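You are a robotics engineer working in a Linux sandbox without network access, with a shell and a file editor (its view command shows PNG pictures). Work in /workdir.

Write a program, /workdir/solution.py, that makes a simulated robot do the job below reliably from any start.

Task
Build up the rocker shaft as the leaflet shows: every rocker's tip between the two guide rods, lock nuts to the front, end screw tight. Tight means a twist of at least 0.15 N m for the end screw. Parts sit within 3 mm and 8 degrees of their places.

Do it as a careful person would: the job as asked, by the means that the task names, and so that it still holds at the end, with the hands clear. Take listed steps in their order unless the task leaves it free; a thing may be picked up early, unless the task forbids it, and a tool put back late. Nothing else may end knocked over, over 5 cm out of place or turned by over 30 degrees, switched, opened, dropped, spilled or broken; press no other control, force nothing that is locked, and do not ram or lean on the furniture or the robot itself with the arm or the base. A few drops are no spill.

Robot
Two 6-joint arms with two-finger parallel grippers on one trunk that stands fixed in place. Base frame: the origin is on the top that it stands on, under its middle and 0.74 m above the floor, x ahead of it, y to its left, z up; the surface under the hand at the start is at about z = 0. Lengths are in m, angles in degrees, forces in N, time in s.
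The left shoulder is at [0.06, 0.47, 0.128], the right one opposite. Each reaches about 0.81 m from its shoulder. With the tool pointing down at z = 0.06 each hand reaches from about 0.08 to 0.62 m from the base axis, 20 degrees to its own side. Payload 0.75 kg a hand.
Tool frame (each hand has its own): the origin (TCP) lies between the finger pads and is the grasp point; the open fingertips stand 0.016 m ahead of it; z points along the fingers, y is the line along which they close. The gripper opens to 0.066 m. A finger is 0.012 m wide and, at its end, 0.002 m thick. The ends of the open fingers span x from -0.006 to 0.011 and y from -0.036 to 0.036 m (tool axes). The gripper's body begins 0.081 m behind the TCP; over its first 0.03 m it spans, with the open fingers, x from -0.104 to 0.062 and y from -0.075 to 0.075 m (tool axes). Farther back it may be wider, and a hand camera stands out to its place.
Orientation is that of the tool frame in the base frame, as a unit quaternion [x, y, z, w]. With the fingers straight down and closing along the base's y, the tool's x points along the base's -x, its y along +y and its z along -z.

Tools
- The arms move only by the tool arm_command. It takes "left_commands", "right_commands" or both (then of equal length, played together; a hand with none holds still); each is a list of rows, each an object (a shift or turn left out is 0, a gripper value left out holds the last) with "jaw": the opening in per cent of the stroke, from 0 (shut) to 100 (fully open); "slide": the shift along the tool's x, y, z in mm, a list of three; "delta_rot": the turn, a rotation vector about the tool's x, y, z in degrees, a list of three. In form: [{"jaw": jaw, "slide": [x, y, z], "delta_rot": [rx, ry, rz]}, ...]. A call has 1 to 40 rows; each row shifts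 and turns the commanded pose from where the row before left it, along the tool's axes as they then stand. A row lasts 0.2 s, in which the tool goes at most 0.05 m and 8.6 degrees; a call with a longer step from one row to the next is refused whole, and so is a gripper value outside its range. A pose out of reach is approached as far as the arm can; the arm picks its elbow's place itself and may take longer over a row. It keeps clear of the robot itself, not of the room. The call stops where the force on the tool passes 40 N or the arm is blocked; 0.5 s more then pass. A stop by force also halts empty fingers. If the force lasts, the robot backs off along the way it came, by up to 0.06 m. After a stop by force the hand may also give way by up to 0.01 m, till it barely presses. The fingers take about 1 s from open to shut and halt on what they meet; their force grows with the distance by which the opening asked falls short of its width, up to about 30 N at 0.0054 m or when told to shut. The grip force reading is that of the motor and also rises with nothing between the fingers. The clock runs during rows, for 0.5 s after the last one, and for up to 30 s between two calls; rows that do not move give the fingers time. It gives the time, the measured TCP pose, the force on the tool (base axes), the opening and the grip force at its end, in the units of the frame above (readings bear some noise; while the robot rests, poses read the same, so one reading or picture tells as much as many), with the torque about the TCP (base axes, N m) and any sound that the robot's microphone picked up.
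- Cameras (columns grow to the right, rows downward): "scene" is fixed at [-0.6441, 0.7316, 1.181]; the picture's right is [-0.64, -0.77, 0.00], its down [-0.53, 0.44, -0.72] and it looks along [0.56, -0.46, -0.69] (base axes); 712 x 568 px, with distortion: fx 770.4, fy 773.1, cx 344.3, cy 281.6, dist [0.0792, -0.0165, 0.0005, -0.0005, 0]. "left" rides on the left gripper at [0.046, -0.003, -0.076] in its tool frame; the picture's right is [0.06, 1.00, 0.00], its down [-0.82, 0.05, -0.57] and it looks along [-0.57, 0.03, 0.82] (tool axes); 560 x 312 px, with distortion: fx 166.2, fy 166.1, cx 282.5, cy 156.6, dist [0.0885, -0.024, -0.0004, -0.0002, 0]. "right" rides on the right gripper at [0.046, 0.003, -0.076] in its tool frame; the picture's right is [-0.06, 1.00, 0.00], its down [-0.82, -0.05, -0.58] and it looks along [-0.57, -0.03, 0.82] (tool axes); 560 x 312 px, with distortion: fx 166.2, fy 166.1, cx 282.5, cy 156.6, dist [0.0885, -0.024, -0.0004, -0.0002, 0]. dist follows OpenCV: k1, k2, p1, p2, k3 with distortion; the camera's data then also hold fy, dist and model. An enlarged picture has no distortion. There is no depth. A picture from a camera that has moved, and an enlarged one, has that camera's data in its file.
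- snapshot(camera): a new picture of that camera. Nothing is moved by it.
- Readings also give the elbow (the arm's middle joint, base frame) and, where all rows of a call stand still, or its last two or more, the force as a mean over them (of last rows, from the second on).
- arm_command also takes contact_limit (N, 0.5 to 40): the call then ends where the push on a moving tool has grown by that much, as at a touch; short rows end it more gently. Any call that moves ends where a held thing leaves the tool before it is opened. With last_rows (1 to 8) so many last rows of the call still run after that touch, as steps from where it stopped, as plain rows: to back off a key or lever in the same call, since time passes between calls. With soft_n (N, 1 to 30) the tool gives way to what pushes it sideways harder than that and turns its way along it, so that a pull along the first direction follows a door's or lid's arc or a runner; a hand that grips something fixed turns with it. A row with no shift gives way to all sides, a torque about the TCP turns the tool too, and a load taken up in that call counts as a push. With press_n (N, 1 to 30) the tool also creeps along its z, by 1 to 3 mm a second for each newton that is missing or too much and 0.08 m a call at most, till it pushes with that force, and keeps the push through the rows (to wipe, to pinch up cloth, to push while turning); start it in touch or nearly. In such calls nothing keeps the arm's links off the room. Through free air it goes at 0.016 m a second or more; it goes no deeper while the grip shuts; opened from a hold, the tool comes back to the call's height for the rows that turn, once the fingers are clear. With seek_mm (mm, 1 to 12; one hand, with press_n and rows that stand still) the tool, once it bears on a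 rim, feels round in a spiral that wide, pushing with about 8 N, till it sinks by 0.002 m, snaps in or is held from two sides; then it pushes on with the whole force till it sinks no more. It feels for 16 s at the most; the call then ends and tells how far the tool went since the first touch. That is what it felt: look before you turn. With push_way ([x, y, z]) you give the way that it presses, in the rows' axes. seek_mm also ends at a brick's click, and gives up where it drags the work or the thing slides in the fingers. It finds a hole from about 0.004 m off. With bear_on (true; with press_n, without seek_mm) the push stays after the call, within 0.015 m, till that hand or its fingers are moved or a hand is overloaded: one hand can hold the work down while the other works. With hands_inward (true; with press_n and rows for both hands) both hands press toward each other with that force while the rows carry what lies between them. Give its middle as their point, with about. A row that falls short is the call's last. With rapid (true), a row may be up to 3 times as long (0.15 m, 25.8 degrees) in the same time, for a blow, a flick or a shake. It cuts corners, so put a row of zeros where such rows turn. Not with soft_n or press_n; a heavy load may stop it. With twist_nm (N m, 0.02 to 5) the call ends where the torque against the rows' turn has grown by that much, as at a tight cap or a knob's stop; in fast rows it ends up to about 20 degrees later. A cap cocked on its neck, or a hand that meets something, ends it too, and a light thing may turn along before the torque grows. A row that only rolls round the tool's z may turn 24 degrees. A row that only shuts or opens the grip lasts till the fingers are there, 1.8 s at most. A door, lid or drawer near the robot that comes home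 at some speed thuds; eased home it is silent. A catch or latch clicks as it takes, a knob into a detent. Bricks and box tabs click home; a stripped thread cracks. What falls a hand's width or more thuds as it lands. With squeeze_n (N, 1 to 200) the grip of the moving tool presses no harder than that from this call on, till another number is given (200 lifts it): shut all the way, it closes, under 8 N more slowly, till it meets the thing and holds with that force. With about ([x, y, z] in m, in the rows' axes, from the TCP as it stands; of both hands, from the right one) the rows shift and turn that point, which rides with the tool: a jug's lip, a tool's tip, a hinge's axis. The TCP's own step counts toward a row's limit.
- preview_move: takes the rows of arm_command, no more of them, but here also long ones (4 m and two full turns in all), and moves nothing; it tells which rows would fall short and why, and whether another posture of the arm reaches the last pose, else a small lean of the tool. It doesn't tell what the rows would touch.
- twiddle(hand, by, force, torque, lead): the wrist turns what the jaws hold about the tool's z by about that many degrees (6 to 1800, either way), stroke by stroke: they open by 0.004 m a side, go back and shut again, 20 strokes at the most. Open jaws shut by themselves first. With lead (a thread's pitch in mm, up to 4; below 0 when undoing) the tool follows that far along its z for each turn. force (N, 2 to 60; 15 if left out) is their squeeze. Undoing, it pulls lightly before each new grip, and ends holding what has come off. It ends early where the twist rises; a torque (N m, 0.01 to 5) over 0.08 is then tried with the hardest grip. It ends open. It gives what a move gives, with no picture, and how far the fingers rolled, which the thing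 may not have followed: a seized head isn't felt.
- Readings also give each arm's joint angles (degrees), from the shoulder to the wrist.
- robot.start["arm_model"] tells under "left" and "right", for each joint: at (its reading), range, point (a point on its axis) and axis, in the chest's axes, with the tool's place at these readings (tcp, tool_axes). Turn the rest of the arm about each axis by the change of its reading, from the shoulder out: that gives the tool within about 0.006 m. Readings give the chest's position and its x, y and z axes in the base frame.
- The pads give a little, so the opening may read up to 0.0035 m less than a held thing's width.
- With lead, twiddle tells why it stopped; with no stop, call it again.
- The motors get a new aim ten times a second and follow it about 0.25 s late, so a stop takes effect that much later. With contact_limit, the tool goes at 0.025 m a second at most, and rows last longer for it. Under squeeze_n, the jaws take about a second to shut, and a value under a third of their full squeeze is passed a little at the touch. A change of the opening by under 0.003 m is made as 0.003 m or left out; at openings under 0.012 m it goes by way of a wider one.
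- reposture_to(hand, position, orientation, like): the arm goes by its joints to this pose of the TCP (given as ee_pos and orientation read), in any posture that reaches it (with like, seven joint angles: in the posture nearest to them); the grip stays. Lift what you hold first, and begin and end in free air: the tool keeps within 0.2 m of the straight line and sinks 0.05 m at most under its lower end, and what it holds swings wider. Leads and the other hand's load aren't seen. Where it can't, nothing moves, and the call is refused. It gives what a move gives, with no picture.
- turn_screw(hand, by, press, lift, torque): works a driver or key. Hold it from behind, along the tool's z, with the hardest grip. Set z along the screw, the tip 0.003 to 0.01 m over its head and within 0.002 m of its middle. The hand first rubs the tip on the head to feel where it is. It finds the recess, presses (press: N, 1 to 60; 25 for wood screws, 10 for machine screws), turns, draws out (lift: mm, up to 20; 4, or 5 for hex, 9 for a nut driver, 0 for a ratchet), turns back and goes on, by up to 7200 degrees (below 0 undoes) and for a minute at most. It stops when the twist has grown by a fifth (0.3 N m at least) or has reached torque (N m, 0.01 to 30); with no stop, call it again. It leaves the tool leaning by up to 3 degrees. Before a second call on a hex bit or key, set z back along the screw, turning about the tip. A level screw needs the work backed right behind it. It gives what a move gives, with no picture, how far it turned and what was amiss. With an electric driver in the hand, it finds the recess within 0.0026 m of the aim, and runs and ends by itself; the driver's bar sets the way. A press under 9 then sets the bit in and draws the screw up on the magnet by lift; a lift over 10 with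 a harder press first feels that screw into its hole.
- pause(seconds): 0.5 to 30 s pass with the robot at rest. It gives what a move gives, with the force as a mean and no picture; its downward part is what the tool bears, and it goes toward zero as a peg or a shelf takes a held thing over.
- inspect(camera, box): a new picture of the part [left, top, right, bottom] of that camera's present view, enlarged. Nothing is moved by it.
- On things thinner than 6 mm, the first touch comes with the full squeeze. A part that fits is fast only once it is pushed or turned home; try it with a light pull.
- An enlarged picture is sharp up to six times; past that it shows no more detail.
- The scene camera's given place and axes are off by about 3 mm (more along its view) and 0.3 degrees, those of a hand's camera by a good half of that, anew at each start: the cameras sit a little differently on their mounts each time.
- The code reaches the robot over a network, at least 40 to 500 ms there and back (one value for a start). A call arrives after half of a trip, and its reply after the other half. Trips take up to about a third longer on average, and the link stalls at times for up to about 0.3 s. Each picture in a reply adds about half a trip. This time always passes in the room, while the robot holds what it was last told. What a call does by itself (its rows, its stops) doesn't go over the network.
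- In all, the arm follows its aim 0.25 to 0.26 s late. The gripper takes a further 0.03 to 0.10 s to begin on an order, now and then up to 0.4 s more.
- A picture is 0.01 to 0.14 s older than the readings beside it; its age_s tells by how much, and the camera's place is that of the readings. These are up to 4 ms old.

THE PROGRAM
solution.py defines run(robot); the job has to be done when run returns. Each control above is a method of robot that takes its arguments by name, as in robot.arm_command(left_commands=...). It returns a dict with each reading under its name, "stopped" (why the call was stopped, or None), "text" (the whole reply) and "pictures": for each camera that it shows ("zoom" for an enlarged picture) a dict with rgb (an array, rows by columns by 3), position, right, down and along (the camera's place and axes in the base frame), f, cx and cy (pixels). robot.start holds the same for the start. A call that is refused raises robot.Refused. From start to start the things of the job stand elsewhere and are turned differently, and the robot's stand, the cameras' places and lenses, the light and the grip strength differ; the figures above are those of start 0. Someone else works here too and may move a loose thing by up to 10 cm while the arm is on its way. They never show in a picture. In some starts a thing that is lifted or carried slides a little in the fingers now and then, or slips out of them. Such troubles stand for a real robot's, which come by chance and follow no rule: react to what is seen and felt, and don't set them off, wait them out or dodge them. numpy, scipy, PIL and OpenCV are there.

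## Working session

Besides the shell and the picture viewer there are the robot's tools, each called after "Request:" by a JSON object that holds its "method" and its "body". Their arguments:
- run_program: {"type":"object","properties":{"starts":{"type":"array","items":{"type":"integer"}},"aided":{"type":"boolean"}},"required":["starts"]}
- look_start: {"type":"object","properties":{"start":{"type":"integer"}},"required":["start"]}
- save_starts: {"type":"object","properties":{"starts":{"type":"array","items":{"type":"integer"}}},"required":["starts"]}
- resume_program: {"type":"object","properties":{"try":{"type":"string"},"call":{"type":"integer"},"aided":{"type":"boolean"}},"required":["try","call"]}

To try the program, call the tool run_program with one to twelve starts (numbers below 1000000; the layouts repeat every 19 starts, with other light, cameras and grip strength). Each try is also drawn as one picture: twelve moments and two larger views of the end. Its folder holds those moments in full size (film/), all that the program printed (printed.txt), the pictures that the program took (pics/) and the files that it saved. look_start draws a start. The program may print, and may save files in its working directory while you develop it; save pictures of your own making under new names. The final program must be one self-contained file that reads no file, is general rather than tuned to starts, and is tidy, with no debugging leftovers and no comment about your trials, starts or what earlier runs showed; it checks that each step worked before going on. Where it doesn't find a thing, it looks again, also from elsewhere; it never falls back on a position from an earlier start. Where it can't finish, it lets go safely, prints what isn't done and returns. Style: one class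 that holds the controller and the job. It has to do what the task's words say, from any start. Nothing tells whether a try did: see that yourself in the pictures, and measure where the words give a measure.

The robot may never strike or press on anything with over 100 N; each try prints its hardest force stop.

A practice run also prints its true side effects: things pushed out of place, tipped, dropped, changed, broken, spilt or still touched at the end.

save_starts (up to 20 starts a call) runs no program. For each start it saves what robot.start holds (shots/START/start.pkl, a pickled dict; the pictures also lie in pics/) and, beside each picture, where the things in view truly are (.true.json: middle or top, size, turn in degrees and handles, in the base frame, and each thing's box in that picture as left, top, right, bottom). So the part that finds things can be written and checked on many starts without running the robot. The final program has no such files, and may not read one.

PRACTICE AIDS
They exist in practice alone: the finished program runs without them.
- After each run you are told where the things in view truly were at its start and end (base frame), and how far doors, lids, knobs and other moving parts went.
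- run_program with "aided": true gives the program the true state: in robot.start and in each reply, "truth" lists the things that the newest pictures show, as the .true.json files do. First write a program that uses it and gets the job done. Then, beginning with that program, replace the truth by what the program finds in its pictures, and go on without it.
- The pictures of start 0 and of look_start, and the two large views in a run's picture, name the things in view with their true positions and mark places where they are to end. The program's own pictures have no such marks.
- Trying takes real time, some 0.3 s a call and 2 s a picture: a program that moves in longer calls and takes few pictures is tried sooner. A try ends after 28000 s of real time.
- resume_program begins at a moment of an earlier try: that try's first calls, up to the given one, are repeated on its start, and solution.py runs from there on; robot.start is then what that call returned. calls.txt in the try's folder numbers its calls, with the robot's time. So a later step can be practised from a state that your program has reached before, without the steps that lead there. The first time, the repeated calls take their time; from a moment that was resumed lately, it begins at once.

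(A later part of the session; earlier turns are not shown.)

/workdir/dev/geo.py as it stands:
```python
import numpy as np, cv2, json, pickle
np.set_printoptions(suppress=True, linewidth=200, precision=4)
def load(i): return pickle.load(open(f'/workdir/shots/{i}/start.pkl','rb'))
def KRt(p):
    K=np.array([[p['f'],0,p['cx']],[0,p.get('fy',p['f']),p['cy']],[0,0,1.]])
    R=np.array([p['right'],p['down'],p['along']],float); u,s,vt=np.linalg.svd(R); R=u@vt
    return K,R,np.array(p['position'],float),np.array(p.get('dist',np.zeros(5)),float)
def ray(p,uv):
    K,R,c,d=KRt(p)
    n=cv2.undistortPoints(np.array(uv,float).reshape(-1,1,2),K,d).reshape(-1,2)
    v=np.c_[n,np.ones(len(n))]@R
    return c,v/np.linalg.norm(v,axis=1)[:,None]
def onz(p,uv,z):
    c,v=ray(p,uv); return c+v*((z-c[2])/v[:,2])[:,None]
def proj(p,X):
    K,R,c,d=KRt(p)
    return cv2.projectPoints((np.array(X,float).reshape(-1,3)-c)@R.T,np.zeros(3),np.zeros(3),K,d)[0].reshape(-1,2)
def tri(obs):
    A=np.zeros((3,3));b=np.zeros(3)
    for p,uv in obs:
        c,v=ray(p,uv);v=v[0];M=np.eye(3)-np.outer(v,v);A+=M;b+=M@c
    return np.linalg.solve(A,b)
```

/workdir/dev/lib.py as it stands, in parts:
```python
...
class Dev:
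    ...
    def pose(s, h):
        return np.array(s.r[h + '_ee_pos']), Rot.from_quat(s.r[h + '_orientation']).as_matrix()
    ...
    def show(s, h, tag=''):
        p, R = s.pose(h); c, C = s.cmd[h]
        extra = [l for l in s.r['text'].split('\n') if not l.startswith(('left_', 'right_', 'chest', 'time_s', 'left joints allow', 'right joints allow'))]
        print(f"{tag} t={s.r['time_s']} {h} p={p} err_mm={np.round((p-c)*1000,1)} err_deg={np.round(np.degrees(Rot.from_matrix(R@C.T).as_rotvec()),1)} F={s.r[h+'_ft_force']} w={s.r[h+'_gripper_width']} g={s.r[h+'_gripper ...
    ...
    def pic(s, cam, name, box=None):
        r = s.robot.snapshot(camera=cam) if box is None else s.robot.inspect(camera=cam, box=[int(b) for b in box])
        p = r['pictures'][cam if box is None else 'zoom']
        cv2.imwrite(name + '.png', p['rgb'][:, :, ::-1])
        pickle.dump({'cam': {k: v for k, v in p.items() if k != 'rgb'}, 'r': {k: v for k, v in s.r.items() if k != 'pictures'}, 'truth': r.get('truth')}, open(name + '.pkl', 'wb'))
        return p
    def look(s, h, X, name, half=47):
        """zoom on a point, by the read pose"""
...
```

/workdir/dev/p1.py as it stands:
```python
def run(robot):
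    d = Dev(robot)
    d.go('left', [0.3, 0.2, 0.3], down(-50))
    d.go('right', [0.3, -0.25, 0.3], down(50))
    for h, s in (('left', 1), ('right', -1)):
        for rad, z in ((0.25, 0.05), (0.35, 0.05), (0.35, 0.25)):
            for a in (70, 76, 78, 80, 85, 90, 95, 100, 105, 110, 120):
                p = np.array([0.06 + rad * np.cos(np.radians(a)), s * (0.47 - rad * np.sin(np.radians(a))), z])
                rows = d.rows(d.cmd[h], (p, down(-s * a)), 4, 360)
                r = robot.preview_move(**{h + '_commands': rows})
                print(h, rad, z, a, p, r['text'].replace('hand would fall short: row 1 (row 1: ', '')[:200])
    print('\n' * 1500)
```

```bash
cd /workdir; grep -v '^$' runs/005_start7/printed.txt | sed "s/the arm would meet the robot's body/BODY/; s/no clear posture reaches the last pose from here/NOPOST/; s/it does with the tool turned by/LEAN/; s/ degrees//g" | cut -c1-150 | awk 'NR<=2 || NR%1==0' | head -48
```

```text
go t=2.5 left p=[0.2999 0.1961 0.297 ] err_mm=[-0.1 -3.9 -3. ] err_deg=[0.3 0.5 0.1] F=[6.1, -8.7, 6.4] w=0.0659 g=0.0 q=[48.7, 2.9, 0.0, 73.1, 0.0, 1
go t=5.2 right p=[ 0.2993 -0.2515  0.2974] err_mm=[-0.7 -1.5 -2.6] err_deg=[-0.9  0.2 -0.6] F=[-6.0, -6.3, -6.8] w=0.0659 g=0.0 q=[42.7, -4.9, 0.0, 82
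left 0.25 0.05 70 [0.1455 0.2351 0.05  ] every row is in reach
left 0.25 0.05 76 [0.1205 0.2274 0.05  ] every row is in reach
left 0.25 0.05 78 [0.112  0.2255 0.05  ] left BODY; short by 0.01 m and 1.0; NOPOST; LEAN [-3.0, 15.0, 0.0] about the base ax
left 0.25 0.05 80 [0.1034 0.2238 0.05  ] left BODY; short by 0.024 m and 2.0; NOPOST; LEAN [-3.0, 15.0, 0.0] about the base a
left 0.25 0.05 85 [0.0818 0.221  0.05  ] left BODY; short by 0.058 m and 6.0; NOPOST; LEAN [-1.0, 15.0, 0.0] about the base a
left 0.25 0.05 90 [0.06 0.22 0.05] left BODY; short by 0.088 m and 10.0; NOPOST; LEAN [0.0, 30.0, -1.0] about the base 
left 0.25 0.05 95 [0.0382 0.221  0.05  ] left BODY; short by 0.115 m and 14.0; NOPOST; LEAN [3.0, 30.0, 0.0] about the base a
left 0.25 0.05 100 [0.0166 0.2238 0.05  ] left BODY; short by 0.139 m and 18.0; NOPOST)
left 0.25 0.05 105 [-0.0047  0.2285  0.05  ] left BODY; short by 0.162 m and 23.0; NOPOST)
left 0.25 0.05 110 [-0.0255  0.2351  0.05  ] left BODY; short by 0.185 m and 27.0; NOPOST)
left 0.25 0.05 120 [-0.065   0.2535  0.05  ] left BODY; short by 0.225 m and 35.0; NOPOST)
left 0.35 0.05 70 [0.1797 0.1411 0.05  ] every row is in reach
left 0.35 0.05 76 [0.1447 0.1304 0.05  ] every row is in reach
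left 0.35 0.05 78 [0.1328 0.1276 0.05  ] left BODY; short by 0.012 m and 1.0; NOPOST; LEAN [-3.0, 15.0, 0.0] about the base a
left 0.35 0.05 80 [0.1208 0.1253 0.05  ] left BODY; short by 0.034 m and 3.0; NOPOST; LEAN [-3.0, 15.0, 0.0] about the base a
left 0.35 0.05 85 [0.0905 0.1213 0.05  ] left BODY; short by 0.076 m and 8.0; NOPOST; LEAN [-1.0, 15.0, 0.0] about the base a
left 0.35 0.05 90 [0.06 0.12 0.05] left BODY; short by 0.114 m and 13.0; NOPOST; LEAN [0.0, 30.0, -1.0] about the base 
left 0.35 0.05 95 [0.0295 0.1213 0.05  ] left BODY; short by 0.149 m and 18.0; NOPOST)
left 0.35 0.05 100 [-0.0008  0.1253  0.05  ] left BODY; short by 0.179 m and 23.0; NOPOST)
left 0.35 0.05 105 [-0.0306  0.1319  0.05  ] left BODY; short by 0.209 m and 27.0; NOPOST)
left 0.35 0.05 110 [-0.0597  0.1411  0.05  ] left BODY; short by 0.235 m and 32.0; NOPOST)
left 0.35 0.05 120 [-0.115   0.1669  0.05  ] left BODY; short by 0.286 m and 41.0; NOPOST)
left 0.35 0.25 70 [0.1797 0.1411 0.25  ] every row is in reach
left 0.35 0.25 76 [0.1447 0.1304 0.25  ] every row is in reach
left 0.35 0.25 78 [0.1328 0.1276 0.25  ] left BODY; short by 0.01 m and 2.0; NOPOST; LEAN [-3.0, 15.0, 0.0] about the base ax
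left 0.35 0.25 80 [0.1208 0.1253 0.25  ] left BODY; short by 0.022 m and 3.0; NOPOST; LEAN [-3.0, 15.0, 0.0] about the base a
left 0.35 0.25 85 [0.0905 0.1213 0.25  ] left BODY; short by 0.054 m and 8.0; NOPOST; LEAN [-3.0, 30.0, -1.0] about the base 
left 0.35 0.25 90 [0.06 0.12 0.25] left BODY; short by 0.084 m and 13.0; NOPOST; LEAN [0.0, 30.0, -1.0] about the base 
left 0.35 0.25 95 [0.0295 0.1213 0.25  ] left BODY; short by 0.113 m and 18.0; NOPOST)
left 0.35 0.25 100 [-0.0008  0.1253  0.25  ] left BODY; short by 0.143 m and 22.0; NOPOST)
left 0.35 0.25 105 [-0.0306  0.1319  0.25  ] left BODY; short by 0.171 m and 28.0; NOPOST)
left 0.35 0.25 110 [-0.0597  0.1411  0.25  ] left BODY; short by 0.197 m and 32.0; NOPOST)
left 0.35 0.25 120 [-0.115   0.1669  0.25  ] left BODY; short by 0.248 m and 41.0; NOPOST)
right 0.25 0.05 70 [ 0.1455 -0.2351  0.05  ] every row is in reach
right 0.25 0.05 76 [ 0.1205 -0.2274  0.05  ] every row is in reach
right 0.25 0.05 78 [ 0.112  -0.2255  0.05  ] right BODY; short by 0.008 m and 1.0; NOPOST; LEAN [-8.0, 13.0, 0.0] about the base 
right 0.25 0.05 80 [ 0.1034 -0.2238  0.05  ] right BODY; short by 0.023 m and 2.0; NOPOST; LEAN [-9.0, 12.0, 0.0] about the base 
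right 0.25 0.05 85 [ 0.0818 -0.221   0.05  ] right BODY; short by 0.055 m and 6.0; NOPOST; LEAN [1.0, 15.0, 0.0] about the base a
right 0.25 0.05 90 [ 0.06 -0.22  0.05] right BODY; short by 0.084 m and 10.0; NOPOST; LEAN [0.0, 30.0, 0.0] about the base 
right 0.25 0.05 95 [ 0.0382 -0.221   0.05  ] right BODY; short by 0.111 m and 13.0; NOPOST; LEAN [-3.0, 30.0, 0.0] about the base
right 0.25 0.05 100 [ 0.0166 -0.2238  0.05  ] right BODY; short by 0.135 m and 17.0; NOPOST)
right 0.25 0.05 105 [-0.0047 -0.2285  0.05  ] right BODY; short by 0.156 m and 22.0; NOPOST)
right 0.25 0.05 110 [-0.0255 -0.2351  0.05  ] right BODY; short by 0.177 m and 26.0; NOPOST)
right 0.25 0.05 120 [-0.065  -0.2535  0.05  ] right BODY; short by 0.215 m and 34.0; NOPOST)
right 0.35 0.05 70 [ 0.1797 -0.1411  0.05  ] every row is in reach
right 0.35 0.05 76 [ 0.1447 -0.1304  0.05  ] every row is in reach
```

```bash
cd /workdir
python3 - <<'EOF'
import sys; sys.path.insert(0,'dev')
from geo import *
import json
T={}
for i in range(19):
    seen={}
    for c in ['scene','left','right']:
        for x in json.load(open(f'shots/{i}/pics/000_{c}.true.json'))['things']:
            seen[(x['name'],tuple(x['centre']))]=x
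    T[i]=list(seen.values())
    out=[]
    for x in T[i]:
        if x['name'] in('leaflet','screw block'): continue
        c=x['centre']; best=[]
        for s in(1,-1):
            dx,dy=c[0]-0.06,0.47-s*c[1]; r=np.hypot(dx,dy); a=np.degrees(np.arctan2(dy,dx))
            d=r*np.sin(np.radians(a-76.3)); best.append(np.degrees(np.arcsin(np.clip(d/0.2,-1,1))))
        if min(best)>0: out.append(f"{x['name'].split()[1][:3]}({c[0]:.2f},{c[1]:.2f}{','+str(int(x['yaw'])) if 'rock' in x['name'] else ''}):{min(best):.0f}")
    print(i,' '.join(out))
json.dump(T,open('dev/truth.json','w'))
# rectified top views
ims=[]
for i in range(19):
    s=load(i);p=s['pictures']['scene']
    xs=np.arange(0.42,-0.14,-0.0016);ys=np.arange(0.33,-0.33,-0.0016)
    X,Y=np.meshgrid(xs,ys,indexing='ij')
    uv=proj(p,np.c_[X.ravel(),Y.ravel(),np.full(X.size,0.014)]).reshape(*X.shape,2).astype(np.float32)
    im=cv2.remap(p['rgb'][:,:,::-1].copy(),uv[...,0],uv[...,1],cv2.INTER_CUBIC)
    for x in(0,0.1,0.2,0.3): cv2.line(im,(0,int((0.42-x)/0.0016)),(30,int((0.42-x)/0.0016)),(0,255,0))
    cv2.putText(im,str(i),(5,20),0,0.7,(0,255,255)); ims.append(im)
ims.append(ims[0]*0)
cv2.imwrite('v/a.png',np.vstack([np.hstack(ims[k:k+5]) for k in range(0,20,5)]))
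EOF
```

```text
0 col(0.09,-0.12):15 roc(0.03,0.16,-78):32 ped(-0.00,-0.15):43 roc(0.10,0.20,-89):9 ped(0.06,-0.20):19 sle(0.10,-0.27):3
1 col(0.10,0.00):19 ped(0.09,-0.11):17 roc(0.08,0.17,-84):14 sle(0.11,-0.24):2
2 col(0.13,-0.03):9 roc(0.09,0.13,-112):15
3 roc(0.09,0.33,-54):1 ped(0.08,-0.07):22 roc(0.05,0.11,-84):28
4 col(0.10,-0.09):14 roc(0.02,0.25,-86):28 ped(0.04,-0.17):28 roc(0.09,0.06,-120):19
5 col(0.03,-0.08):38 roc(0.05,0.21,-88):21 ped(0.11,-0.20):6 roc(0.08,0.09,-73):21 scr(0.08,-0.32):5
6 col(0.15,-0.07):1 ped(0.08,-0.13):18 roc(0.07,0.12,-83):21 sle(0.03,-0.21):27
7 col(0.10,-0.03):20 roc(0.12,0.13,-63):5 sle(0.09,-0.12):16
8 col(0.10,-0.05):18 roc(0.03,0.19,-122):30 ped(0.05,-0.14):25 roc(0.12,0.15,-122):5 roc(0.09,0.30,-88):3 scr(0.09,-0.28):6
9 col(0.08,-0.02):25 roc(0.10,0.17,-97):9 ped(0.10,-0.11):12 roc(0.14,0.07,-114):6
10 col(0.06,-0.06):29 roc(0.07,0.24,-121):12 ped(0.13,-0.13):4 col(0.11,-0.07):12 scr(0.08,-0.29):5
11 col(0.07,-0.07):25 roc(-0.02,0.19,-99):46 ped(0.10,-0.15):11 roc(0.05,0.12,-108):28 sle(-0.00,-0.12):46 roc(0.06,0.27,-55):13
12 col(0.10,-0.00):21 roc(0.05,0.29,-59):14 ped(0.05,-0.13):28 roc(0.10,0.14,-97):12
13 sle(0.08,0.18):15 roc(0.05,-0.30,71):15 ped(-0.09,0.08):90 roc(0.11,-0.18,77):6 end(0.09,0.25):6
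14 col(0.13,-0.04):11 roc(0.06,0.27,-77):13 ped(0.07,-0.11):22 roc(0.07,0.14,-103):19 sle(0.14,-0.15):1 scr(0.09,-0.30):3
15 col(0.06,-0.06):28 roc(0.06,0.22,-118):17 ped(0.08,-0.13):17 sle(0.09,-0.24):7 roc(0.08,0.07,-77):21
16 col(0.15,-0.01):7 roc(0.07,0.18,-115):16 ped(0.09,-0.10):17 roc(0.09,0.08,-102):19 sle(0.08,-0.26):9
17 roc(0.09,0.30,-60):3 ped(0.10,-0.14):13 roc(0.05,0.18,-92):24
18 roc(0.03,0.17,-57):32 ped(-0.01,-0.08):54 roc(0.10,0.13,-89):11 sle(0.02,-0.26):28 ped(0.10,-0.19):8 roc(0.10,0.28,-93):1
```

View /workdir/v/a.png

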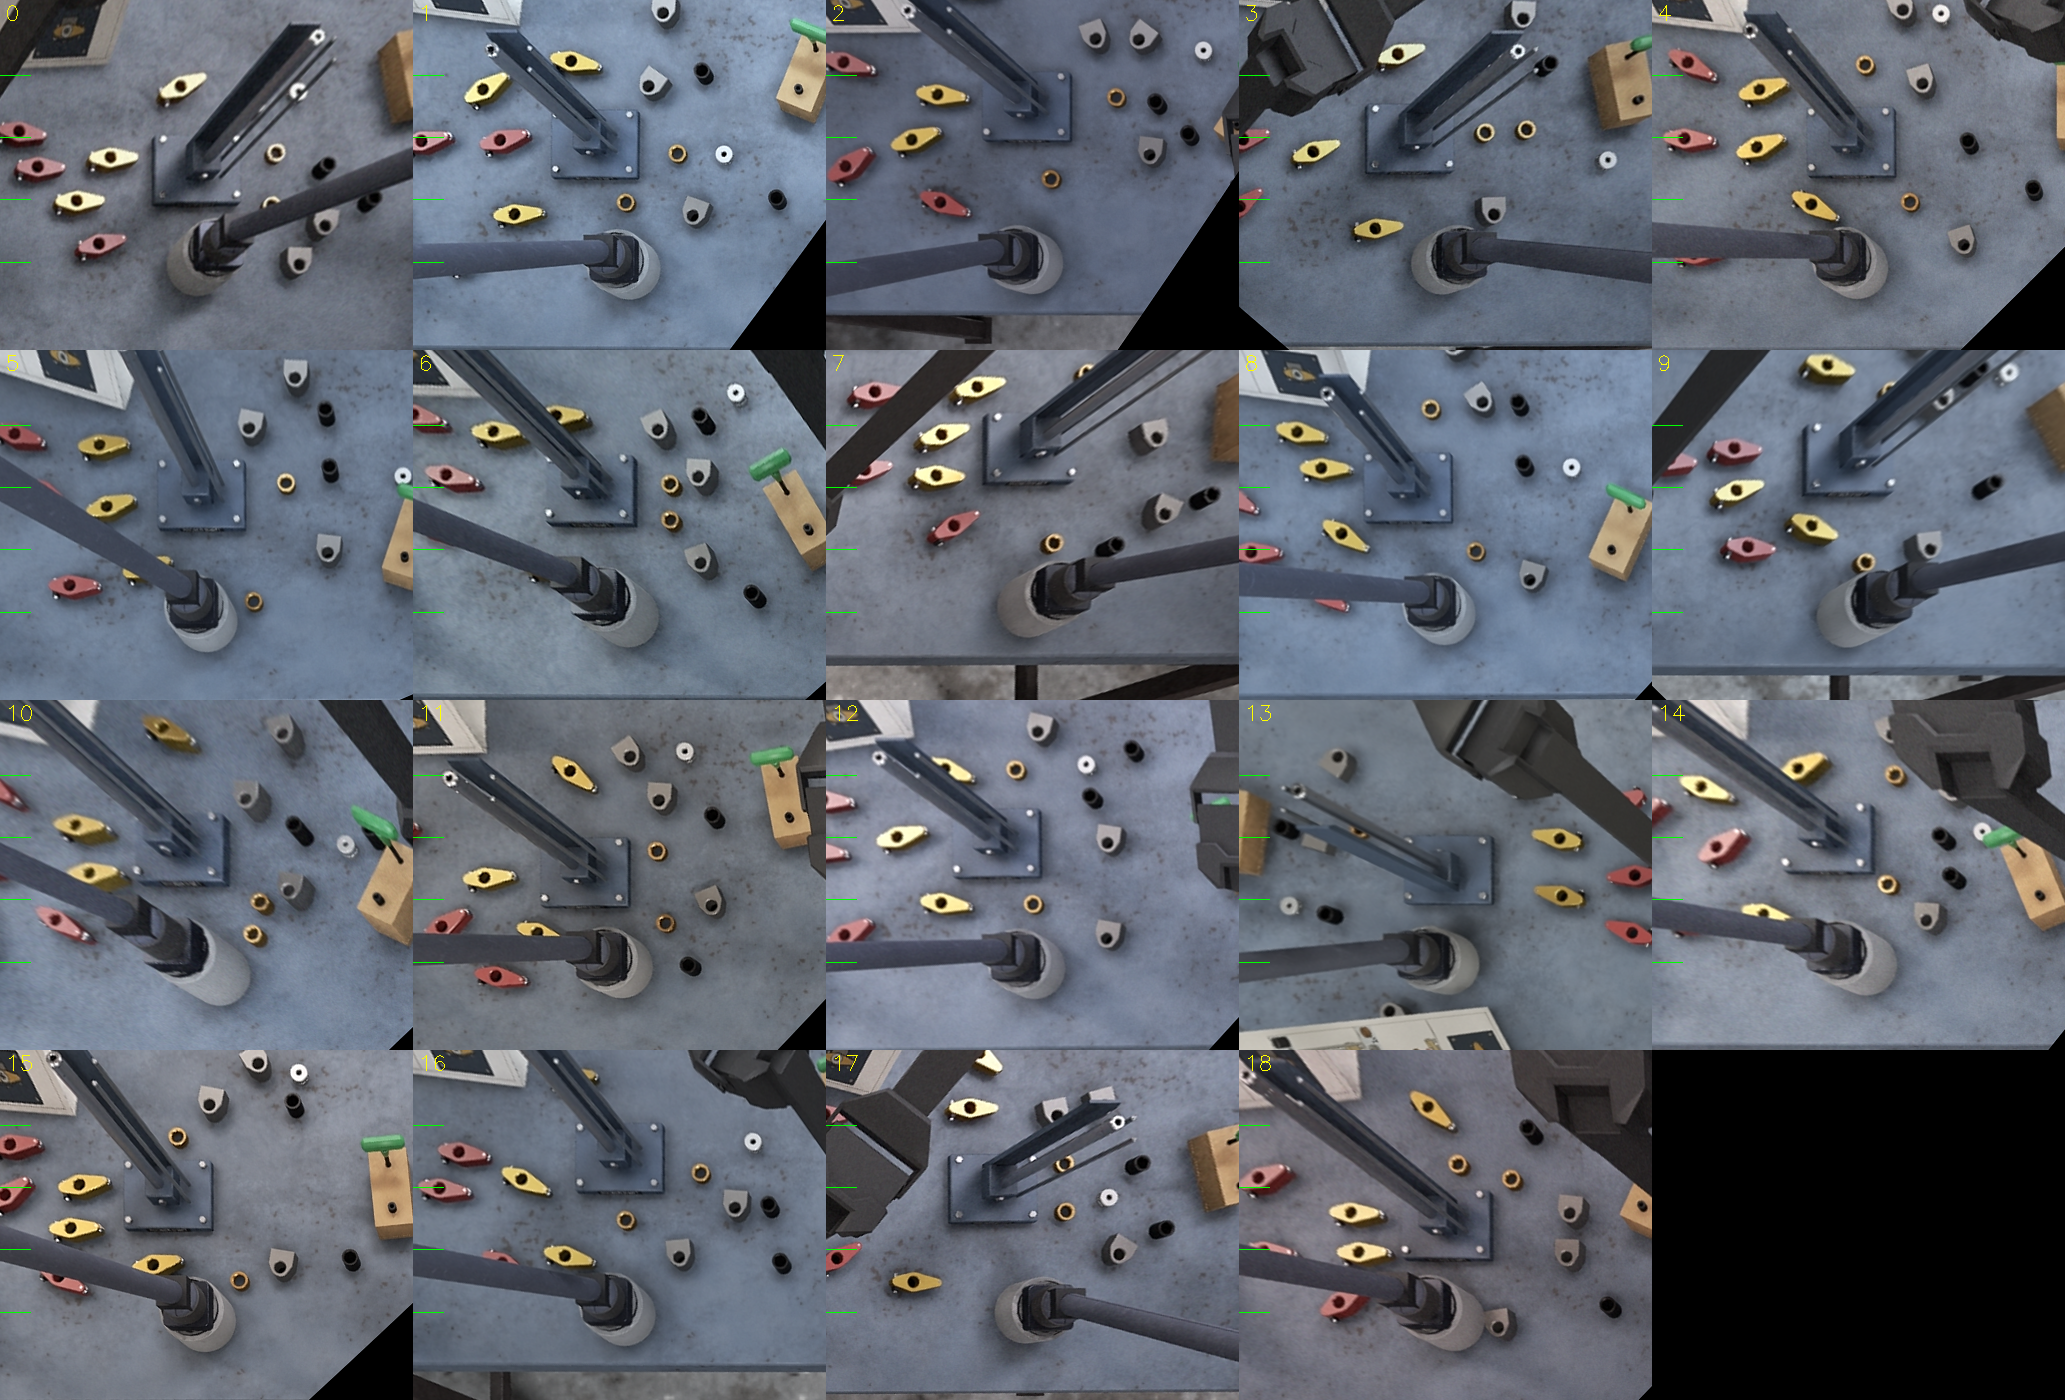

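```bash
cd /workdir; cat >> dev/lib.py <<'EOF'

def fk(model, q, chest=np.array([0, 0, 0.128])):
    p = np.array(model['tcp']); R = np.array(model['tool_axes']).T
    for i in range(6, -1, -1):
        if i == 2: continue
        a = np.array(model['axis'][i]); o = np.array(model['point'][i])
        T = Rot.from_rotvec(a / np.linalg.norm(a) * np.radians(q[i] - model['at'][i])).as_matrix()
        p = o + T @ (p - o); R = T @ R
    return p + chest, Rot.from_matrix(R).as_matrix()
EOF
cat > dev/p1.py <<'EOF'
def run(robot):
    d = Dev(robot)
    for h in ('left', 'right'):
        m = robot.start['arm_model'][h]
        q0 = np.array(m['at'])
        print(h, fk(m, q0)[0], d.pose(h)[0])
        for sg in (1, -1):
          for q2, q4, q6 in ((-90, 150, 60), (-70, 130, 60), (-45, 110, 60), (-20, 60, 60), (0, 40, 60), (20, 30, 60), (45, 30, 30), (60, 20, 20), (68, 15, 20)):
            qa = np.array([sg * 60, q2, 0, q4, 0, q6, 0.])
            qs = [q0 + (qa - q0) * k / 10 for k in range(1, 11)] + [qa + np.array([sg * 2 * k, 0, 0, 0, 0, 0, 0]) for k in range(1, 30)]
            rows = []; a = d.cmd[h]
            for q in qs:
                b = fk(m, q); rows += d.rows(a, b, 4, 360); a = b
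            try: r = robot.preview_move(**{h + '_commands': rows})
            except robot.Refused as e: print(e); continue
            t = r.get(h + ' hand would fall short')
            if t is None: print(h, sg, q2, 'ok'); continue
            ks = [int(x) for x in t.split(' (')[0].replace('row ', '').split(',')]
            print(h, sg, q2, 'first', ks[0], 'J1', qs[ks[0] - 1][0], 'n', len(ks), 'last', ks[-1], t.split(': ')[1][:60])
    print('\n' * 1500)
EOF
cat dev/lib.py dev/p1.py > solution.py
```

```text
(no output)
```

Request:
{"method": "run_program", "body": {"starts": [7], "aided": true}}

```text
start 7: the program ran to its end; ended at 14 s after 36 calls; force stops 0; side effects: none; picture: runs/006_start7/film.png
truly, at the start (base frame, m): thrust collar middle [0.097, -0.033, 0.005], turned -120.0 degrees; exhaust rocker middle [0.124, 0.127, 0.008], turned -63.0 degrees; shaft pedestal middle [0.143, -0.201, 0.01], turned -114.0 degrees; intake rocker middle [0.2, 0.155, 0.008], turned -93.0 degrees; spacer sleeve middle [0.088, -0.121, 0.01], turned -106.0 degrees; intake rocker middle [0.267, 0.147, 0.008], turned -75.0 degrees; shaft pedestal middle [0.264, -0.183, 0.01], turned -77.0 degrees; exhaust rocker middle [0.211, 0.269, 0.008], turned -80.0 degrees; spacer sleeve middle [0.167, -0.272, 0.01], turned -98.0 degrees; exhaust rocker middle [0.334, 0.253, 0.008], turned -87.0 degrees; shaft pedestal middle [0.431, -0.16, 0.01], turned -104.0 degrees; intake rocker middle [0.342, 0.09, 0.008], turned -79.0 degrees; thrust collar middle [0.368, -0.086, 0.005], turned -73.0 degrees; shaft end cap middle [0.415, -0.227, 0.006], turned -56.0 degrees; end screw middle [0.257, -0.327, 0.031], turned -95.0 degrees; hex key middle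 [0.327, -0.332, 0.048], turned -95.0 degrees
truly, at the end (base frame, m): thrust collar middle [0.097, -0.033, 0.005], turned -120.0 degrees; exhaust rocker middle [0.124, 0.127, 0.008], turned -63.0 degrees; shaft pedestal middle [0.143, -0.201, 0.01], turned -114.0 degrees; intake rocker middle [0.2, 0.155, 0.008], turned -93.0 degrees; spacer sleeve middle [0.088, -0.121, 0.01], turned -106.0 degrees; intake rocker middle [0.267, 0.147, 0.008], turned -75.0 degrees; shaft pedestal middle [0.264, -0.183, 0.01], turned -77.0 degrees; exhaust rocker middle [0.211, 0.269, 0.008], turned -80.0 degrees; spacer sleeve middle [0.167, -0.272, 0.01], turned -98.0 degrees; exhaust rocker middle [0.334, 0.253, 0.008], turned -87.0 degrees; shaft pedestal middle [0.431, -0.16, 0.01], turned -104.0 degrees; intake rocker middle [0.342, 0.09, 0.008], turned -79.0 degrees; thrust collar middle [0.368, -0.086, 0.005], turned -73.0 degrees; shaft end cap middle [0.415, -0.227, 0.006], turned -56.0 degrees; end screw middle [0.257, -0.327, 0.031], turned -95.0 degrees; hex key middle [0.327, -0.332, 0.048], turned -95.0 degrees
t's body; short by 0.016 m and 1.
right 1 68 first 19 J1 78.0 n 21 last 39 the arm would meet the robot's body; short by 0.015 m and 1.
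right -1 -90 first 10 J1 -59.99999999999999 n 26 last 39 the arm would meet the robot's body; short by 0.007 m and 3.
right -1 -70 ok
right -1 -45 first 13 J1 -66.0 n 27 last 39 the arm would meet the robot's body; short by 0.009 m and 2.
right -1 -20 first 13 J1 -66.0 n 27 last 39 the arm would meet the robot's body; short by 0.014 m and 2.
right -1 0 first 13 J1 -66.0 n 27 last 39 the arm would meet the robot's body; short by 0.012 m and 2.
right -1 20 first 13 J1 -66.0 n 27 last 39 the arm would meet the robot's body; short by 0.01 m and 1.0
right -1 45 first 13 J1 -66.0 n 27 last 39 the arm would meet the robot's body; short by 0.006 m and 0.
right -1 60 first 13 J1 -66.0 n 27 last 39 the arm would meet the robot's body; short by 0.006 m and 0.
right -1 68 first 13 J1 -66.0 n 27 last 39 the arm would meet the robot's body; short by 0.005 m and 0.
```

```bash
cd /workdir; grep -v '^$' $(ls -d runs/* | tail -1)/printed.txt | sed "s/the arm would meet the robot's body/BODY/" | cut -c1-110
```

```text
left [0.3086 0.175  0.333 ] [0.3086 0.1751 0.333 ]
left 1 -90 first 10 J1 60.0 n 21 last 39 BODY; short by 0.007 m and 2.
left 1 -70 ok
left 1 -45 first 18 J1 76.0 n 22 last 39 BODY; short by 0.004 m and 1.
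left 1 -20 first 18 J1 76.0 n 22 last 39 BODY; short by 0.005 m and 1.
left 1 0 first 19 J1 78.0 n 21 last 39 BODY; short by 0.016 m and 2.
left 1 20 first 19 J1 78.0 n 21 last 39 BODY; short by 0.016 m and 2.
left 1 45 first 19 J1 78.0 n 21 last 39 BODY; short by 0.016 m and 1.
left 1 60 first 19 J1 78.0 n 21 last 39 BODY; short by 0.017 m and 1.
left 1 68 first 11 J1 62.0 n 25 last 39 joint 2 at its end (1 is at the shoulder); short by 0.009 m 
left -1 -90 first 8 J1 -38.028000000000006 n 32 last 39 the arm can't take that pose from this posture; short 
left -1 -70 first 10 J1 -59.999999999999986 n 30 last 39 BODY; short by 0.021 m and 5.
left -1 -45 first 12 J1 -64.0 n 28 last 39 BODY; short by 0.007 m and 2.
left -1 -20 first 12 J1 -64.0 n 28 last 39 BODY; short by 0.009 m and 2.
left -1 0 first 13 J1 -66.0 n 27 last 39 BODY; short by 0.017 m and 2.
left -1 20 first 13 J1 -66.0 n 27 last 39 BODY; short by 0.014 m and 1.
left -1 45 first 13 J1 -66.0 n 27 last 39 BODY; short by 0.008 m and 1.
left -1 60 first 13 J1 -66.0 n 27 last 39 BODY; short by 0.007 m and 1.
left -1 68 first 13 J1 -66.0 n 27 last 39 BODY; short by 0.006 m and 0.
right [ 0.3    -0.4703  0.3238] [ 0.3    -0.4706  0.3239]
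right 1 -90 first 10 J1 60.00000000000001 n 21 last 39 BODY; short by 0.003 m and 1.
right 1 -70 first 10 J1 60.00000000000001 n 1 last 10 the arm can't take that pose from this posture; short by
right 1 -45 first 18 J1 76.0 n 22 last 39 BODY; short by 0.004 m and 1.
right 1 -20 first 18 J1 76.0 n 22 last 39 BODY; short by 0.008 m and 1.
right 1 0 first 19 J1 78.0 n 21 last 39 BODY; short by 0.019 m and 2.
right 1 20 first 19 J1 78.0 n 21 last 39 BODY; short by 0.018 m and 2.
right 1 45 first 19 J1 78.0 n 21 last 39 BODY; short by 0.016 m and 1.
right 1 60 first 19 J1 78.0 n 21 last 39 BODY; short by 0.016 m and 1.
right 1 68 first 19 J1 78.0 n 21 last 39 BODY; short by 0.015 m and 1.
right -1 -90 first 10 J1 -59.99999999999999 n 26 last 39 BODY; short by 0.007 m and 3.
right -1 -70 ok
right -1 -45 first 13 J1 -66.0 n 27 last 39 BODY; short by 0.009 m and 2.
right -1 -20 first 13 J1 -66.0 n 27 last 39 BODY; short by 0.014 m and 2.
right -1 0 first 13 J1 -66.0 n 27 last 39 BODY; short by 0.012 m and 2.
right -1 20 first 13 J1 -66.0 n 27 last 39 BODY; short by 0.01 m and 1.0
right -1 45 first 13 J1 -66.0 n 27 last 39 BODY; short by 0.006 m and 0.
right -1 60 first 13 J1 -66.0 n 27 last 39 BODY; short by 0.006 m and 0.
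right -1 68 first 13 J1 -66.0 n 27 last 39 BODY; short by 0.005 m and 0.
```

```bash
cd /workdir
cat >> dev/lib.py <<'EOF'

L1, L2, L3, OFF = np.hypot(0.3, 0.06), 0.3, 0.19974, np.degrees(np.arctan2(0.06, 0.3))
R0 = np.array([[0, 0, 1.], [0, 1, 0], [-1, 0, 0]])
LO = np.array([-60, -104, 2, -175, -105, -175.]); HI = np.array([76.3, 70, 178, 175, 126, 175.])
def rx(a): a = np.radians(a); c, s = np.cos(a), np.sin(a); return np.array([[1, 0, 0], [0, c, -s], [0, s, c]])
def ry(a): a = np.radians(a); c, s = np.cos(a), np.sin(a); return np.array([[c, 0, s], [0, 1, 0], [-s, 0, c]])
def rz(a): a = np.radians(a); c, s = np.cos(a), np.sin(a); return np.array([[c, -s, 0], [s, c, 0], [0, 0, 1]])
SG = {'left': -1, 'right': 1}
def FK(h, q):
    s = SG[h]; A = rz(s * q[0]); p = np.array([0.06, -0.47 * s, 0.128])
    p = p + A @ ry(q[1] + OFF) @ [0, 0, L1]
    B = A @ ry(q[1] + q[2] - 90); p = p + B @ [L2, 0, 0]
    C = B @ rx(s * q[3]) @ ry(q[4]) @ rx(s * q[5])
    return p + C @ [L3, 0, 0], C @ R0
def IK(h, p, R, near=None):
    s = SG[h]; w = p - R[:, 2] * L3 - [0.06, -0.47 * s, 0.128]
    q1 = s * np.degrees(np.arctan2(w[1], w[0])); r = np.hypot(w[0], w[1]); D = np.hypot(r, w[2])
    if D > L1 + L2: return None
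    a = np.degrees(np.arccos((L1**2 + D**2 - L2**2) / (2 * L1 * D))); b = np.degrees(np.arccos((L1**2 + L2**2 - D**2) / (2 * L1 * L2)))
    q2 = np.degrees(np.arctan2(r, w[2])) - a - OFF; q3 = 180 - b + OFF
    M = (rz(s * q1) @ ry(q2 + q3 - 90)).T @ R @ R0.T
    q5 = np.degrees(np.arccos(np.clip(M[0, 0], -1, 1)))
    q4 = np.degrees(np.arctan2(M[1, 0], -M[2, 0])); q6 = np.degrees(np.arctan2(M[0, 1], M[0, 2]))
    return np.array([q1, q2, q3, s * q4, q5, s * q6])
def top(heading, lean):
    """fingers point down and toward heading; lean>0: camera on the upper side"""
    return rz(heading + 180) @ ry(180 + lean)
def goq(d, h, q, jaw=None, rate=7., hold=1, quiet=False):
    q0 = IK(h, *d.cmd[h]); n = max(1, int(np.ceil(np.max(np.abs(q - q0) / [3, 3, 4, 5, 5, 6]) * 7 / rate)))
    rows = []; a = d.cmd[h]
    for k in range(1, n + 1):
        b = FK(h, q0 + (q - q0) * k / n); rows += d.rows(a, b, 0.048, 8.4, jaw); a = b
    rows += [{}] * hold
    for k in range(0, len(rows), 40): d.r = d.robot.arm_command(**{h + '_commands': rows[k:k + 40]})
    d.cmd[h] = a
    if not quiet: d.show(h, 'goq')
def gop(d, h, p, R, **kw):
    q = IK(h, np.array(p, float), R)
    assert q is not None and (q > LO).all() and (q < HI).all(), (p, q)
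    goq(d, h, q, **kw)
EOF
python3 - <<'EOF'
import sys; sys.path.insert(0,'dev')
from lib import *
from geo import load
s=load(7)
for h in('left','right'):
    m=s['arm_model'][h]
    for q in (np.array(m['at']),np.array([30,10,0,80,40,70,120.])):
        a=fk(m,q); q6=np.delete(q,2); b=FK(h,q6); print(a[0],b[0],np.abs(a[1]-b[1]).max(),IK(h,*b))
print(top(-90,32))
for h,hd in(('left',-90),('right',90)):
  for x,y in((0.145,0.014),(0.19,0.04),(0.267,0.0)):
    for z in(0.26,0.3,0.34): print(h,x,z,IK(h,np.array([x,y,z]),top(hd,33)))
EOF
```

```text
[0.3086 0.175  0.333 ] [0.3089 0.1747 0.3329] 0.0007978766087613342 [ 49.86  10.94  55.19   0.04 115.01  49.62]
[0.4145 0.126  0.2693] [0.4149 0.1258 0.2692] 0.0007896824038107486 [ 30.  10.  80.  40.  70. 120.]
[ 0.3    -0.4703  0.3238] [ 0.3003 -0.4703  0.3239] 0.0008991821871346152 [ -0.07 -19.08  91.13  -0.01 109.01  -0.3 ]
[ 0.4146 -0.126   0.2694] [ 0.4149 -0.1258  0.2692] 0.0007610776472625758 [ 30.  10.  80.  40.  70. 120.]
[[-0.     -1.     -0.    ]
 [-0.848   0.     -0.5299]
 [ 0.5299  0.     -0.848 ]]
left 0.145 0.26 [ 76.2442  -0.4831  90.6701   8.7961  57.8761 163.6939]
left 0.145 0.3 [ 76.2442   0.0158  82.412    8.1789  65.5507 164.9934]
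left 0.145 0.34 [ 76.2442   1.6703  72.5876   7.7569  73.642  166.2007]
left 0.19 0.26 [ 67.9661  -2.5607  93.1079  13.7689  59.1464 154.0887]
left 0.19 0.3 [ 67.9661  -2.1171  84.9355  12.8571  66.6683 156.0864]
left 0.19 0.34 [ 67.9661  -0.5537  75.2956  12.2385  74.5527 157.945 ]
left 0.267 0.26 [ 60.1844  11.1316  75.6689  17.4073  64.8494 146.7406]
left 0.267 0.3 [ 60.1844  12.2298  66.4214  16.482   72.6462 149.2871]
left 0.267 0.34 [ 60.1844  14.9478  54.5355  15.893   81.4522 151.907 ]
right 0.145 0.26 [ 77.2358   4.7765  84.1626   8.073   58.965  165.0601]
right 0.145 0.3 [ 77.2358   5.4779  75.5832   7.5244  66.7704 166.2604]
right 0.145 0.34 [ 77.2358   7.4707  65.0989   7.1499  75.1927 167.4064]
right 0.19 0.26 [ 72.0468  12.2646  74.0835  10.9222  62.3772 159.6847]
right 0.19 0.3 [ 72.0468  13.4567  64.6719  10.2615  70.4573 161.3318]
right 0.19 0.34 [ 72.0468  16.3625  52.4207   9.8257  79.6601 163.0169]
right 0.267 0.26 [ 60.1844  11.1316  75.6689  17.4073  64.8494 146.7406]
right 0.267 0.3 [ 60.1844  12.2298  66.4214  16.482   72.6462 149.2871]
right 0.267 0.34 [ 60.1844  14.9478  54.5355  15.893   81.4522 151.907 ]
```

```bash
cd /workdir; cat > dev/p1.py <<'EOF'
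def run(robot):
    d = Dev(robot)
    sc = robot.start['pictures']['scene']
    def scene(X, name, half=60):
        v = np.array([sc['right'], sc['down'], sc['along']]) @ (np.array(X) - sc['position'])
        u, w = sc['cx'] + sc['f'] * v[0] / v[2], sc['cy'] + sc['f'] * v[1] / v[2]
        d.pic('scene', name, [u - half, w - half * .8, u + half, w + half * .8])
    S = np.array([0.267, 0, 0.258])
    gop(d, 'left', [0.3, 0.4, 0.36], top(170, -5))
    h = 'right'
    gop(d, h, [0.25, -0.2, 0.35], top(90, 33))
    gop(d, h, [0.267, 0, 0.35], top(90, 33)); d.pic(h, 'j0'); d.look(h, S, 'j0z'); d.look(h, [0.267, 0, 0], 'j0b', 90)
    scene([0.267, -0.05, 0.42], 'g0', 80)
    gop(d, h, [0.267, 0, 0.29], top(90, 33)); d.pic(h, 'j1'); d.look(h, S, 'j1z', 70)
    scene([0.267, 0, 0.26], 's1')
    gop(d, h, [0.23, -0.06, 0.32], top(90, 33)); d.pic(h, 'j2'); d.look(h, S, 'j2z', 70)
    gop(d, h, [0.25, -0.2, 0.35], top(90, 33))
    for k, (x, y, z) in enumerate([(0.264, -0.183, 0.01), (0.167, -0.272, 0.01), (0.368, -0.086, 0.005), (0.415, -0.227, 0.006)]):
        gop(d, h, [x, y, 0.2], top(90, 30))
        gop(d, h, [x, y, 0.06 if k != 3 else 0.07], top(90, 30)); d.pic(h, f'p{k}'); d.look(h, [x, y, z], f'p{k}z')
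        gop(d, h, [x, y, 0.2], top(90, 30))
    gop(d, h, [0.25, -0.2, 0.3], top(90, 33))
    gop(d, h, [0.267, -0.14, 0.24], top(-110, -50)); d.pic(h, 'j3'); d.look(h, S, 'j3z', 50)
    gop(d, h, [0.17, -0.1, 0.24], top(-130, -50)); d.pic(h, 'j4'); d.look(h, S, 'j4z', 50); d.look(h, [0.267, 0, 0.04], 'j4b', 50)
    gop(d, h, [0.25, -0.2, 0.3], top(-130, -30))
    h = 'left'
    gop(d, h, [0.2, 0.2, 0.3], top(-90, 33))
    for k, (x, y, z) in enumerate([(0.2, 0.155, 0.008), (0.211, 0.269, 0.008)]):
        gop(d, h, [x, y, 0.06], top(-90, 30)); d.pic(h, f'r{k}'); d.look(h, [x, y, z], f'r{k}z', 60)
    gop(d, h, [0.2, 0.2, 0.3], top(-90, 33))
    print('\n' * 1500)
EOF
cat dev/lib.py dev/p1.py > solution.py
```

```text
(no output)
```

Request:
{"method": "run_program", "body": {"starts": [7], "aided": true}}

```text
start 7: the program crashed; ended at 69 s after 39 calls; force stops 0; side effects: none; picture: runs/007_start7/film.png
truly, at the start (base frame, m): thrust collar middle [0.097, -0.033, 0.005], turned -120.0 degrees; exhaust rocker middle [0.124, 0.127, 0.008], turned -63.0 degrees; shaft pedestal middle [0.143, -0.201, 0.01], turned -114.0 degrees; intake rocker middle [0.2, 0.155, 0.008], turned -93.0 degrees; spacer sleeve middle [0.088, -0.121, 0.01], turned -106.0 degrees; intake rocker middle [0.267, 0.147, 0.008], turned -75.0 degrees; shaft pedestal middle [0.264, -0.183, 0.01], turned -77.0 degrees; exhaust rocker middle [0.211, 0.269, 0.008], turned -80.0 degrees; spacer sleeve middle [0.167, -0.272, 0.01], turned -98.0 degrees; exhaust rocker middle [0.334, 0.253, 0.008], turned -87.0 degrees; shaft pedestal middle [0.431, -0.16, 0.01], turned -104.0 degrees; intake rocker middle [0.342, 0.09, 0.008], turned -79.0 degrees; thrust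 collar middle [0.368, -0.086, 0.005], turned -73.0 degrees; shaft end cap middle [0.415, -0.227, 0.006], turned -56.0 degrees; end screw middle [0.257, -0.327, 0.031], turned -95.0 degrees; hex key middle [0.327, -0.332, 0.048], turned -95.0 degrees
truly, at the end (base frame, m): thrust collar middle [0.097, -0.033, 0.005], turned -120.0 degrees; exhaust rocker middle [0.124, 0.127, 0.008], turned -63.0 degrees; shaft pedestal middle [0.143, -0.201, 0.01], turned -114.0 degrees; intake rocker middle [0.2, 0.155, 0.008], turned -93.0 degrees; spacer sleeve middle [0.088, -0.121, 0.01], turned -106.0 degrees; intake rocker middle [0.267, 0.147, 0.008], turned -75.0 degrees; shaft pedestal middle [0.264, -0.183, 0.01], turned -77.0 degrees; exhaust rocker middle [0.211, 0.269, 0.008], turned -80.0 degrees; spacer sleeve middle [0.167, -0.272, 0.01], turned -98.0 degrees; exhaust rocker middle [0.334, 0.253, 0.008], turned -87.0 degrees; shaft pedestal middle [0.431, -0.16, 0.01], turned -104.0 degrees; intake rocker middle [0.342, 0.09, 0.008], turned -79.0 degrees; thrust collar middle [0.368, -0.086, 0.005], turned -73.0 degrees; shaft end cap middle [0.415, -0.227, 0.006], turned -56.0 degrees; end screw middle [0.257, -0.327, 0.031], turned -95.0 degrees; hex key middle [0.327, -0.332, 0.048], turned -95.0 degrees
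37.9 right p=[ 0.1707 -0.272   0.0616] err_mm=[3.7 0.  1.6] err_deg=[-0.3 -0.7 -0.3] F=[0.8, 0.9, 5.1] w=0.0659 g=0.0 q=[42.4, -28.3, 0.0, 156.4, 37.4, 36.2, 104.8]  
goq t=41.4 right p=[ 0.1674 -0.2748  0.1928] err_mm=[ 0.4 -2.8 -7.2] err_deg=[-1.   0.  -0.1] F=[1.4, -1.8, -7.0] w=0.0659 g=0.0 q=[42.5, -41.4, 0.0, 136.2, 23.0, 66.4, 126.7]  
goq t=46.0 right p=[ 0.3648 -0.0879  0.1933] err_mm=[-3.2 -1.9 -6.7] err_deg=[-1.3  0.2  0.1] F=[-10.2, -7.2, -3.4] w=0.0659 g=0.1 q=[43.1, 12.2, 0.0, 85.5, 23.2, 64.0, 126.1]  
goq t=48.1 right p=[ 0.3697 -0.0852  0.0601] err_mm=[1.7 0.8 0.1] err_deg=[-0.8 -0.3  0.3] F=[1.5, 1.7, 4.6] w=0.0659 g=0.1 q=[42.9, 21.0, 0.0, 99.5, 31.5, 43.0, 112.3]  
goq t=51.2 right p=[ 0.3674 -0.0865  0.1847] err_mm=[ -0.6  -0.5 -15.3] err_deg=[-1.8  1.1  0.5] F=[-1.3, -1.0, -5.8] w=0.0659 g=0.1 q=[42.9, 13.6, 0.0, 85.0, 23.6, 64.1, 125.5]  
goq t=53.7 right p=[ 0.4172 -0.2252  0.1939] err_mm=[ 2.2  1.8 -6.1] err_deg=[-1.1  0.4 -0.1] F=[10.4, 4.5, 2.8] w=0.0659 g=0.1 q=[22.5, 6.3, 0.0, 93.4, 28.4, 71.1, 105.4]  
goq t=55.5 right p=[ 0.4164 -0.2257  0.0728] err_mm=[1.4 1.3 2.8] err_deg=[-0.3 -0.5  0.1] F=[1.4, 2.0, 3.7] w=0.0659 g=0.1 q=[22.3, 13.8, 0.0, 108.2, 35.6, 51.4, 90.9]  
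goq t=58.5 right p=[ 0.413  -0.2273  0.1886] err_mm=[ -2.   -0.3 -11.4] err_deg=[-0.7  1.3  0.4] F=[-1.1, 1.1, -6.3] w=0.0659 g=0.0 q=[22.1, 6.1, 0.0, 94.8, 29.2, 71.0, 104.4]  
goq t=61.4 right p=[ 0.2531 -0.1985  0.2972] err_mm=[ 3.1  1.5 -2.8] err_deg=[-0.8 -0.1 -0.1] F=[5.9, 6.7, 4.6] w=0.0659 g=0.0 q=[40.6, -19.6, 0.0, 102.8, 24.6, 75.7, 128.9]  
goq t=68.2 right p=[ 0.2697 -0.1399  0.2363] err_mm=[ 2.7  0.1 -3.7] err_deg=[-1.   0.2 -0.2] F=[5.1, 5.7, 4.3] w=0.0659 g=0.1 q=[50.2, -20.2, 0.0, 122.3, 27.1, 33.6, -36.4]  
Traceback (most recent call last):
  File "solution.py", line 133, in run
    gop(d, h, [0.17, -0.1, 0.24], top(-130, -50)); d.pic(h, 'j4'); d.look(h, S, 'j4z', 50); d.look(h, [0.267, 0, 0.04], 'j4b', 50)
    ~~~^^^^^^^^^^^^^^^^^^^^^^^^^^^^^^^^^^^^^^^^^^
  File "solution.py", line 108, in gop
    assert q is not None and (q > LO).all() and (q < HI).all(), (p, q)
           ^^^^^^^^^^^^^^^^^^^^^^^^^^^^^^^^^^^^^^^^^^^^^^^^^^^
AssertionError: ([0.17, -0.1, 0.24], array([ 87.362 , -18.8751, 120.9756, -42.8652,  43.1067,  60.2625]))
```

```bash
cd /workdir; R=$(ls -d runs/* | tail -1); echo $R; grep -v '^$' $R/printed.txt | sed 's/ w=0.06[0-9]* g=[-0-9.]*//; s/F=.* q=/q=/' | cut -c1-200 | tail -8; ls $R | tr '\n' ' '
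```

```text
runs/007_start7
  File "solution.py", line 133, in run
    gop(d, h, [0.17, -0.1, 0.24], top(-130, -50)); d.pic(h, 'j4'); d.look(h, S, 'j4z', 50); d.look(h, [0.267, 0, 0.04], 'j4b', 50)
    ~~~^^^^^^^^^^^^^^^^^^^^^^^^^^^^^^^^^^^^^^^^^^
  File "solution.py", line 108, in gop
    assert q is not None and (q > LO).all() and (q < HI).all(), (p, q)
           ^^^^^^^^^^^^^^^^^^^^^^^^^^^^^^^^^^^^^^^^^^^^^^^^^^^
AssertionError: ([0.17, -0.1, 0.24], array([ 87.362 , -18.8751, 120.9756, -42.8652,  43.1067,  60.2625]))
calls.txt film film.png g0.pkl g0.png j0.pkl j0.png j0b.pkl j0b.png j0z.pkl j0z.png j1.pkl j1.png j1z.pkl j1z.png j2.pkl j2.png j2z.pkl j2z.png j3.pkl j3.png j3z.pkl j3z.png p0.pkl p0.png p0z.pkl p0z.png p1.pkl p1.png p1z.pkl p1z.png p2.pkl p2.png p2z.pkl p2z.png p3.pkl p3.png p3z.pkl p3z.png pics printed.txt s1.pkl s1.png solution.py 
```

```bash
cd /workdir; cat > dev/mont.py <<'EOF'
import sys,cv2,numpy as np,glob,os
def mont(files,cols,out='/workdir/v/a.png',scale=1.0):
    ims=[]
    for f in files:
        im=cv2.imread(f)
        if im is None: continue
        if scale!=1: im=cv2.resize(im,None,fx=scale,fy=scale,interpolation=cv2.INTER_AREA if scale<1 else cv2.INTER_CUBIC)
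        cv2.putText(im,os.path.basename(f)[:-4],(3,14),0,0.5,(0,255,255)); ims.append(im)
    H=max(i.shape[0] for i in ims);W=max(i.shape[1] for i in ims)
    ims=[np.pad(i,((0,H-i.shape[0]),(0,W-i.shape[1]),(0,0))) for i in ims]
    while len(ims)%cols: ims.append(ims[0]*0)
    cv2.imwrite(out,np.vstack([np.hstack(ims[k:k+cols]) for k in range(0,len(ims),cols)]))
if __name__=='__main__':
    R=sys.argv[1]; cols=int(sys.argv[2]); sc=float(sys.argv[3])
    if R=='-': R=sorted(glob.glob('/workdir/runs/*'))[-1]
    fs=[]
    for n in sys.argv[4:]: fs+=sorted(glob.glob(f'{R}/{n}.png'))
    mont(fs,cols,scale=sc)
EOF
python3 dev/mont.py - 3 1 j0 j0z j0b j1 j1z j2z j3 j3z p0 p0z p1z p2z p3z
```

```text
(no output)
```

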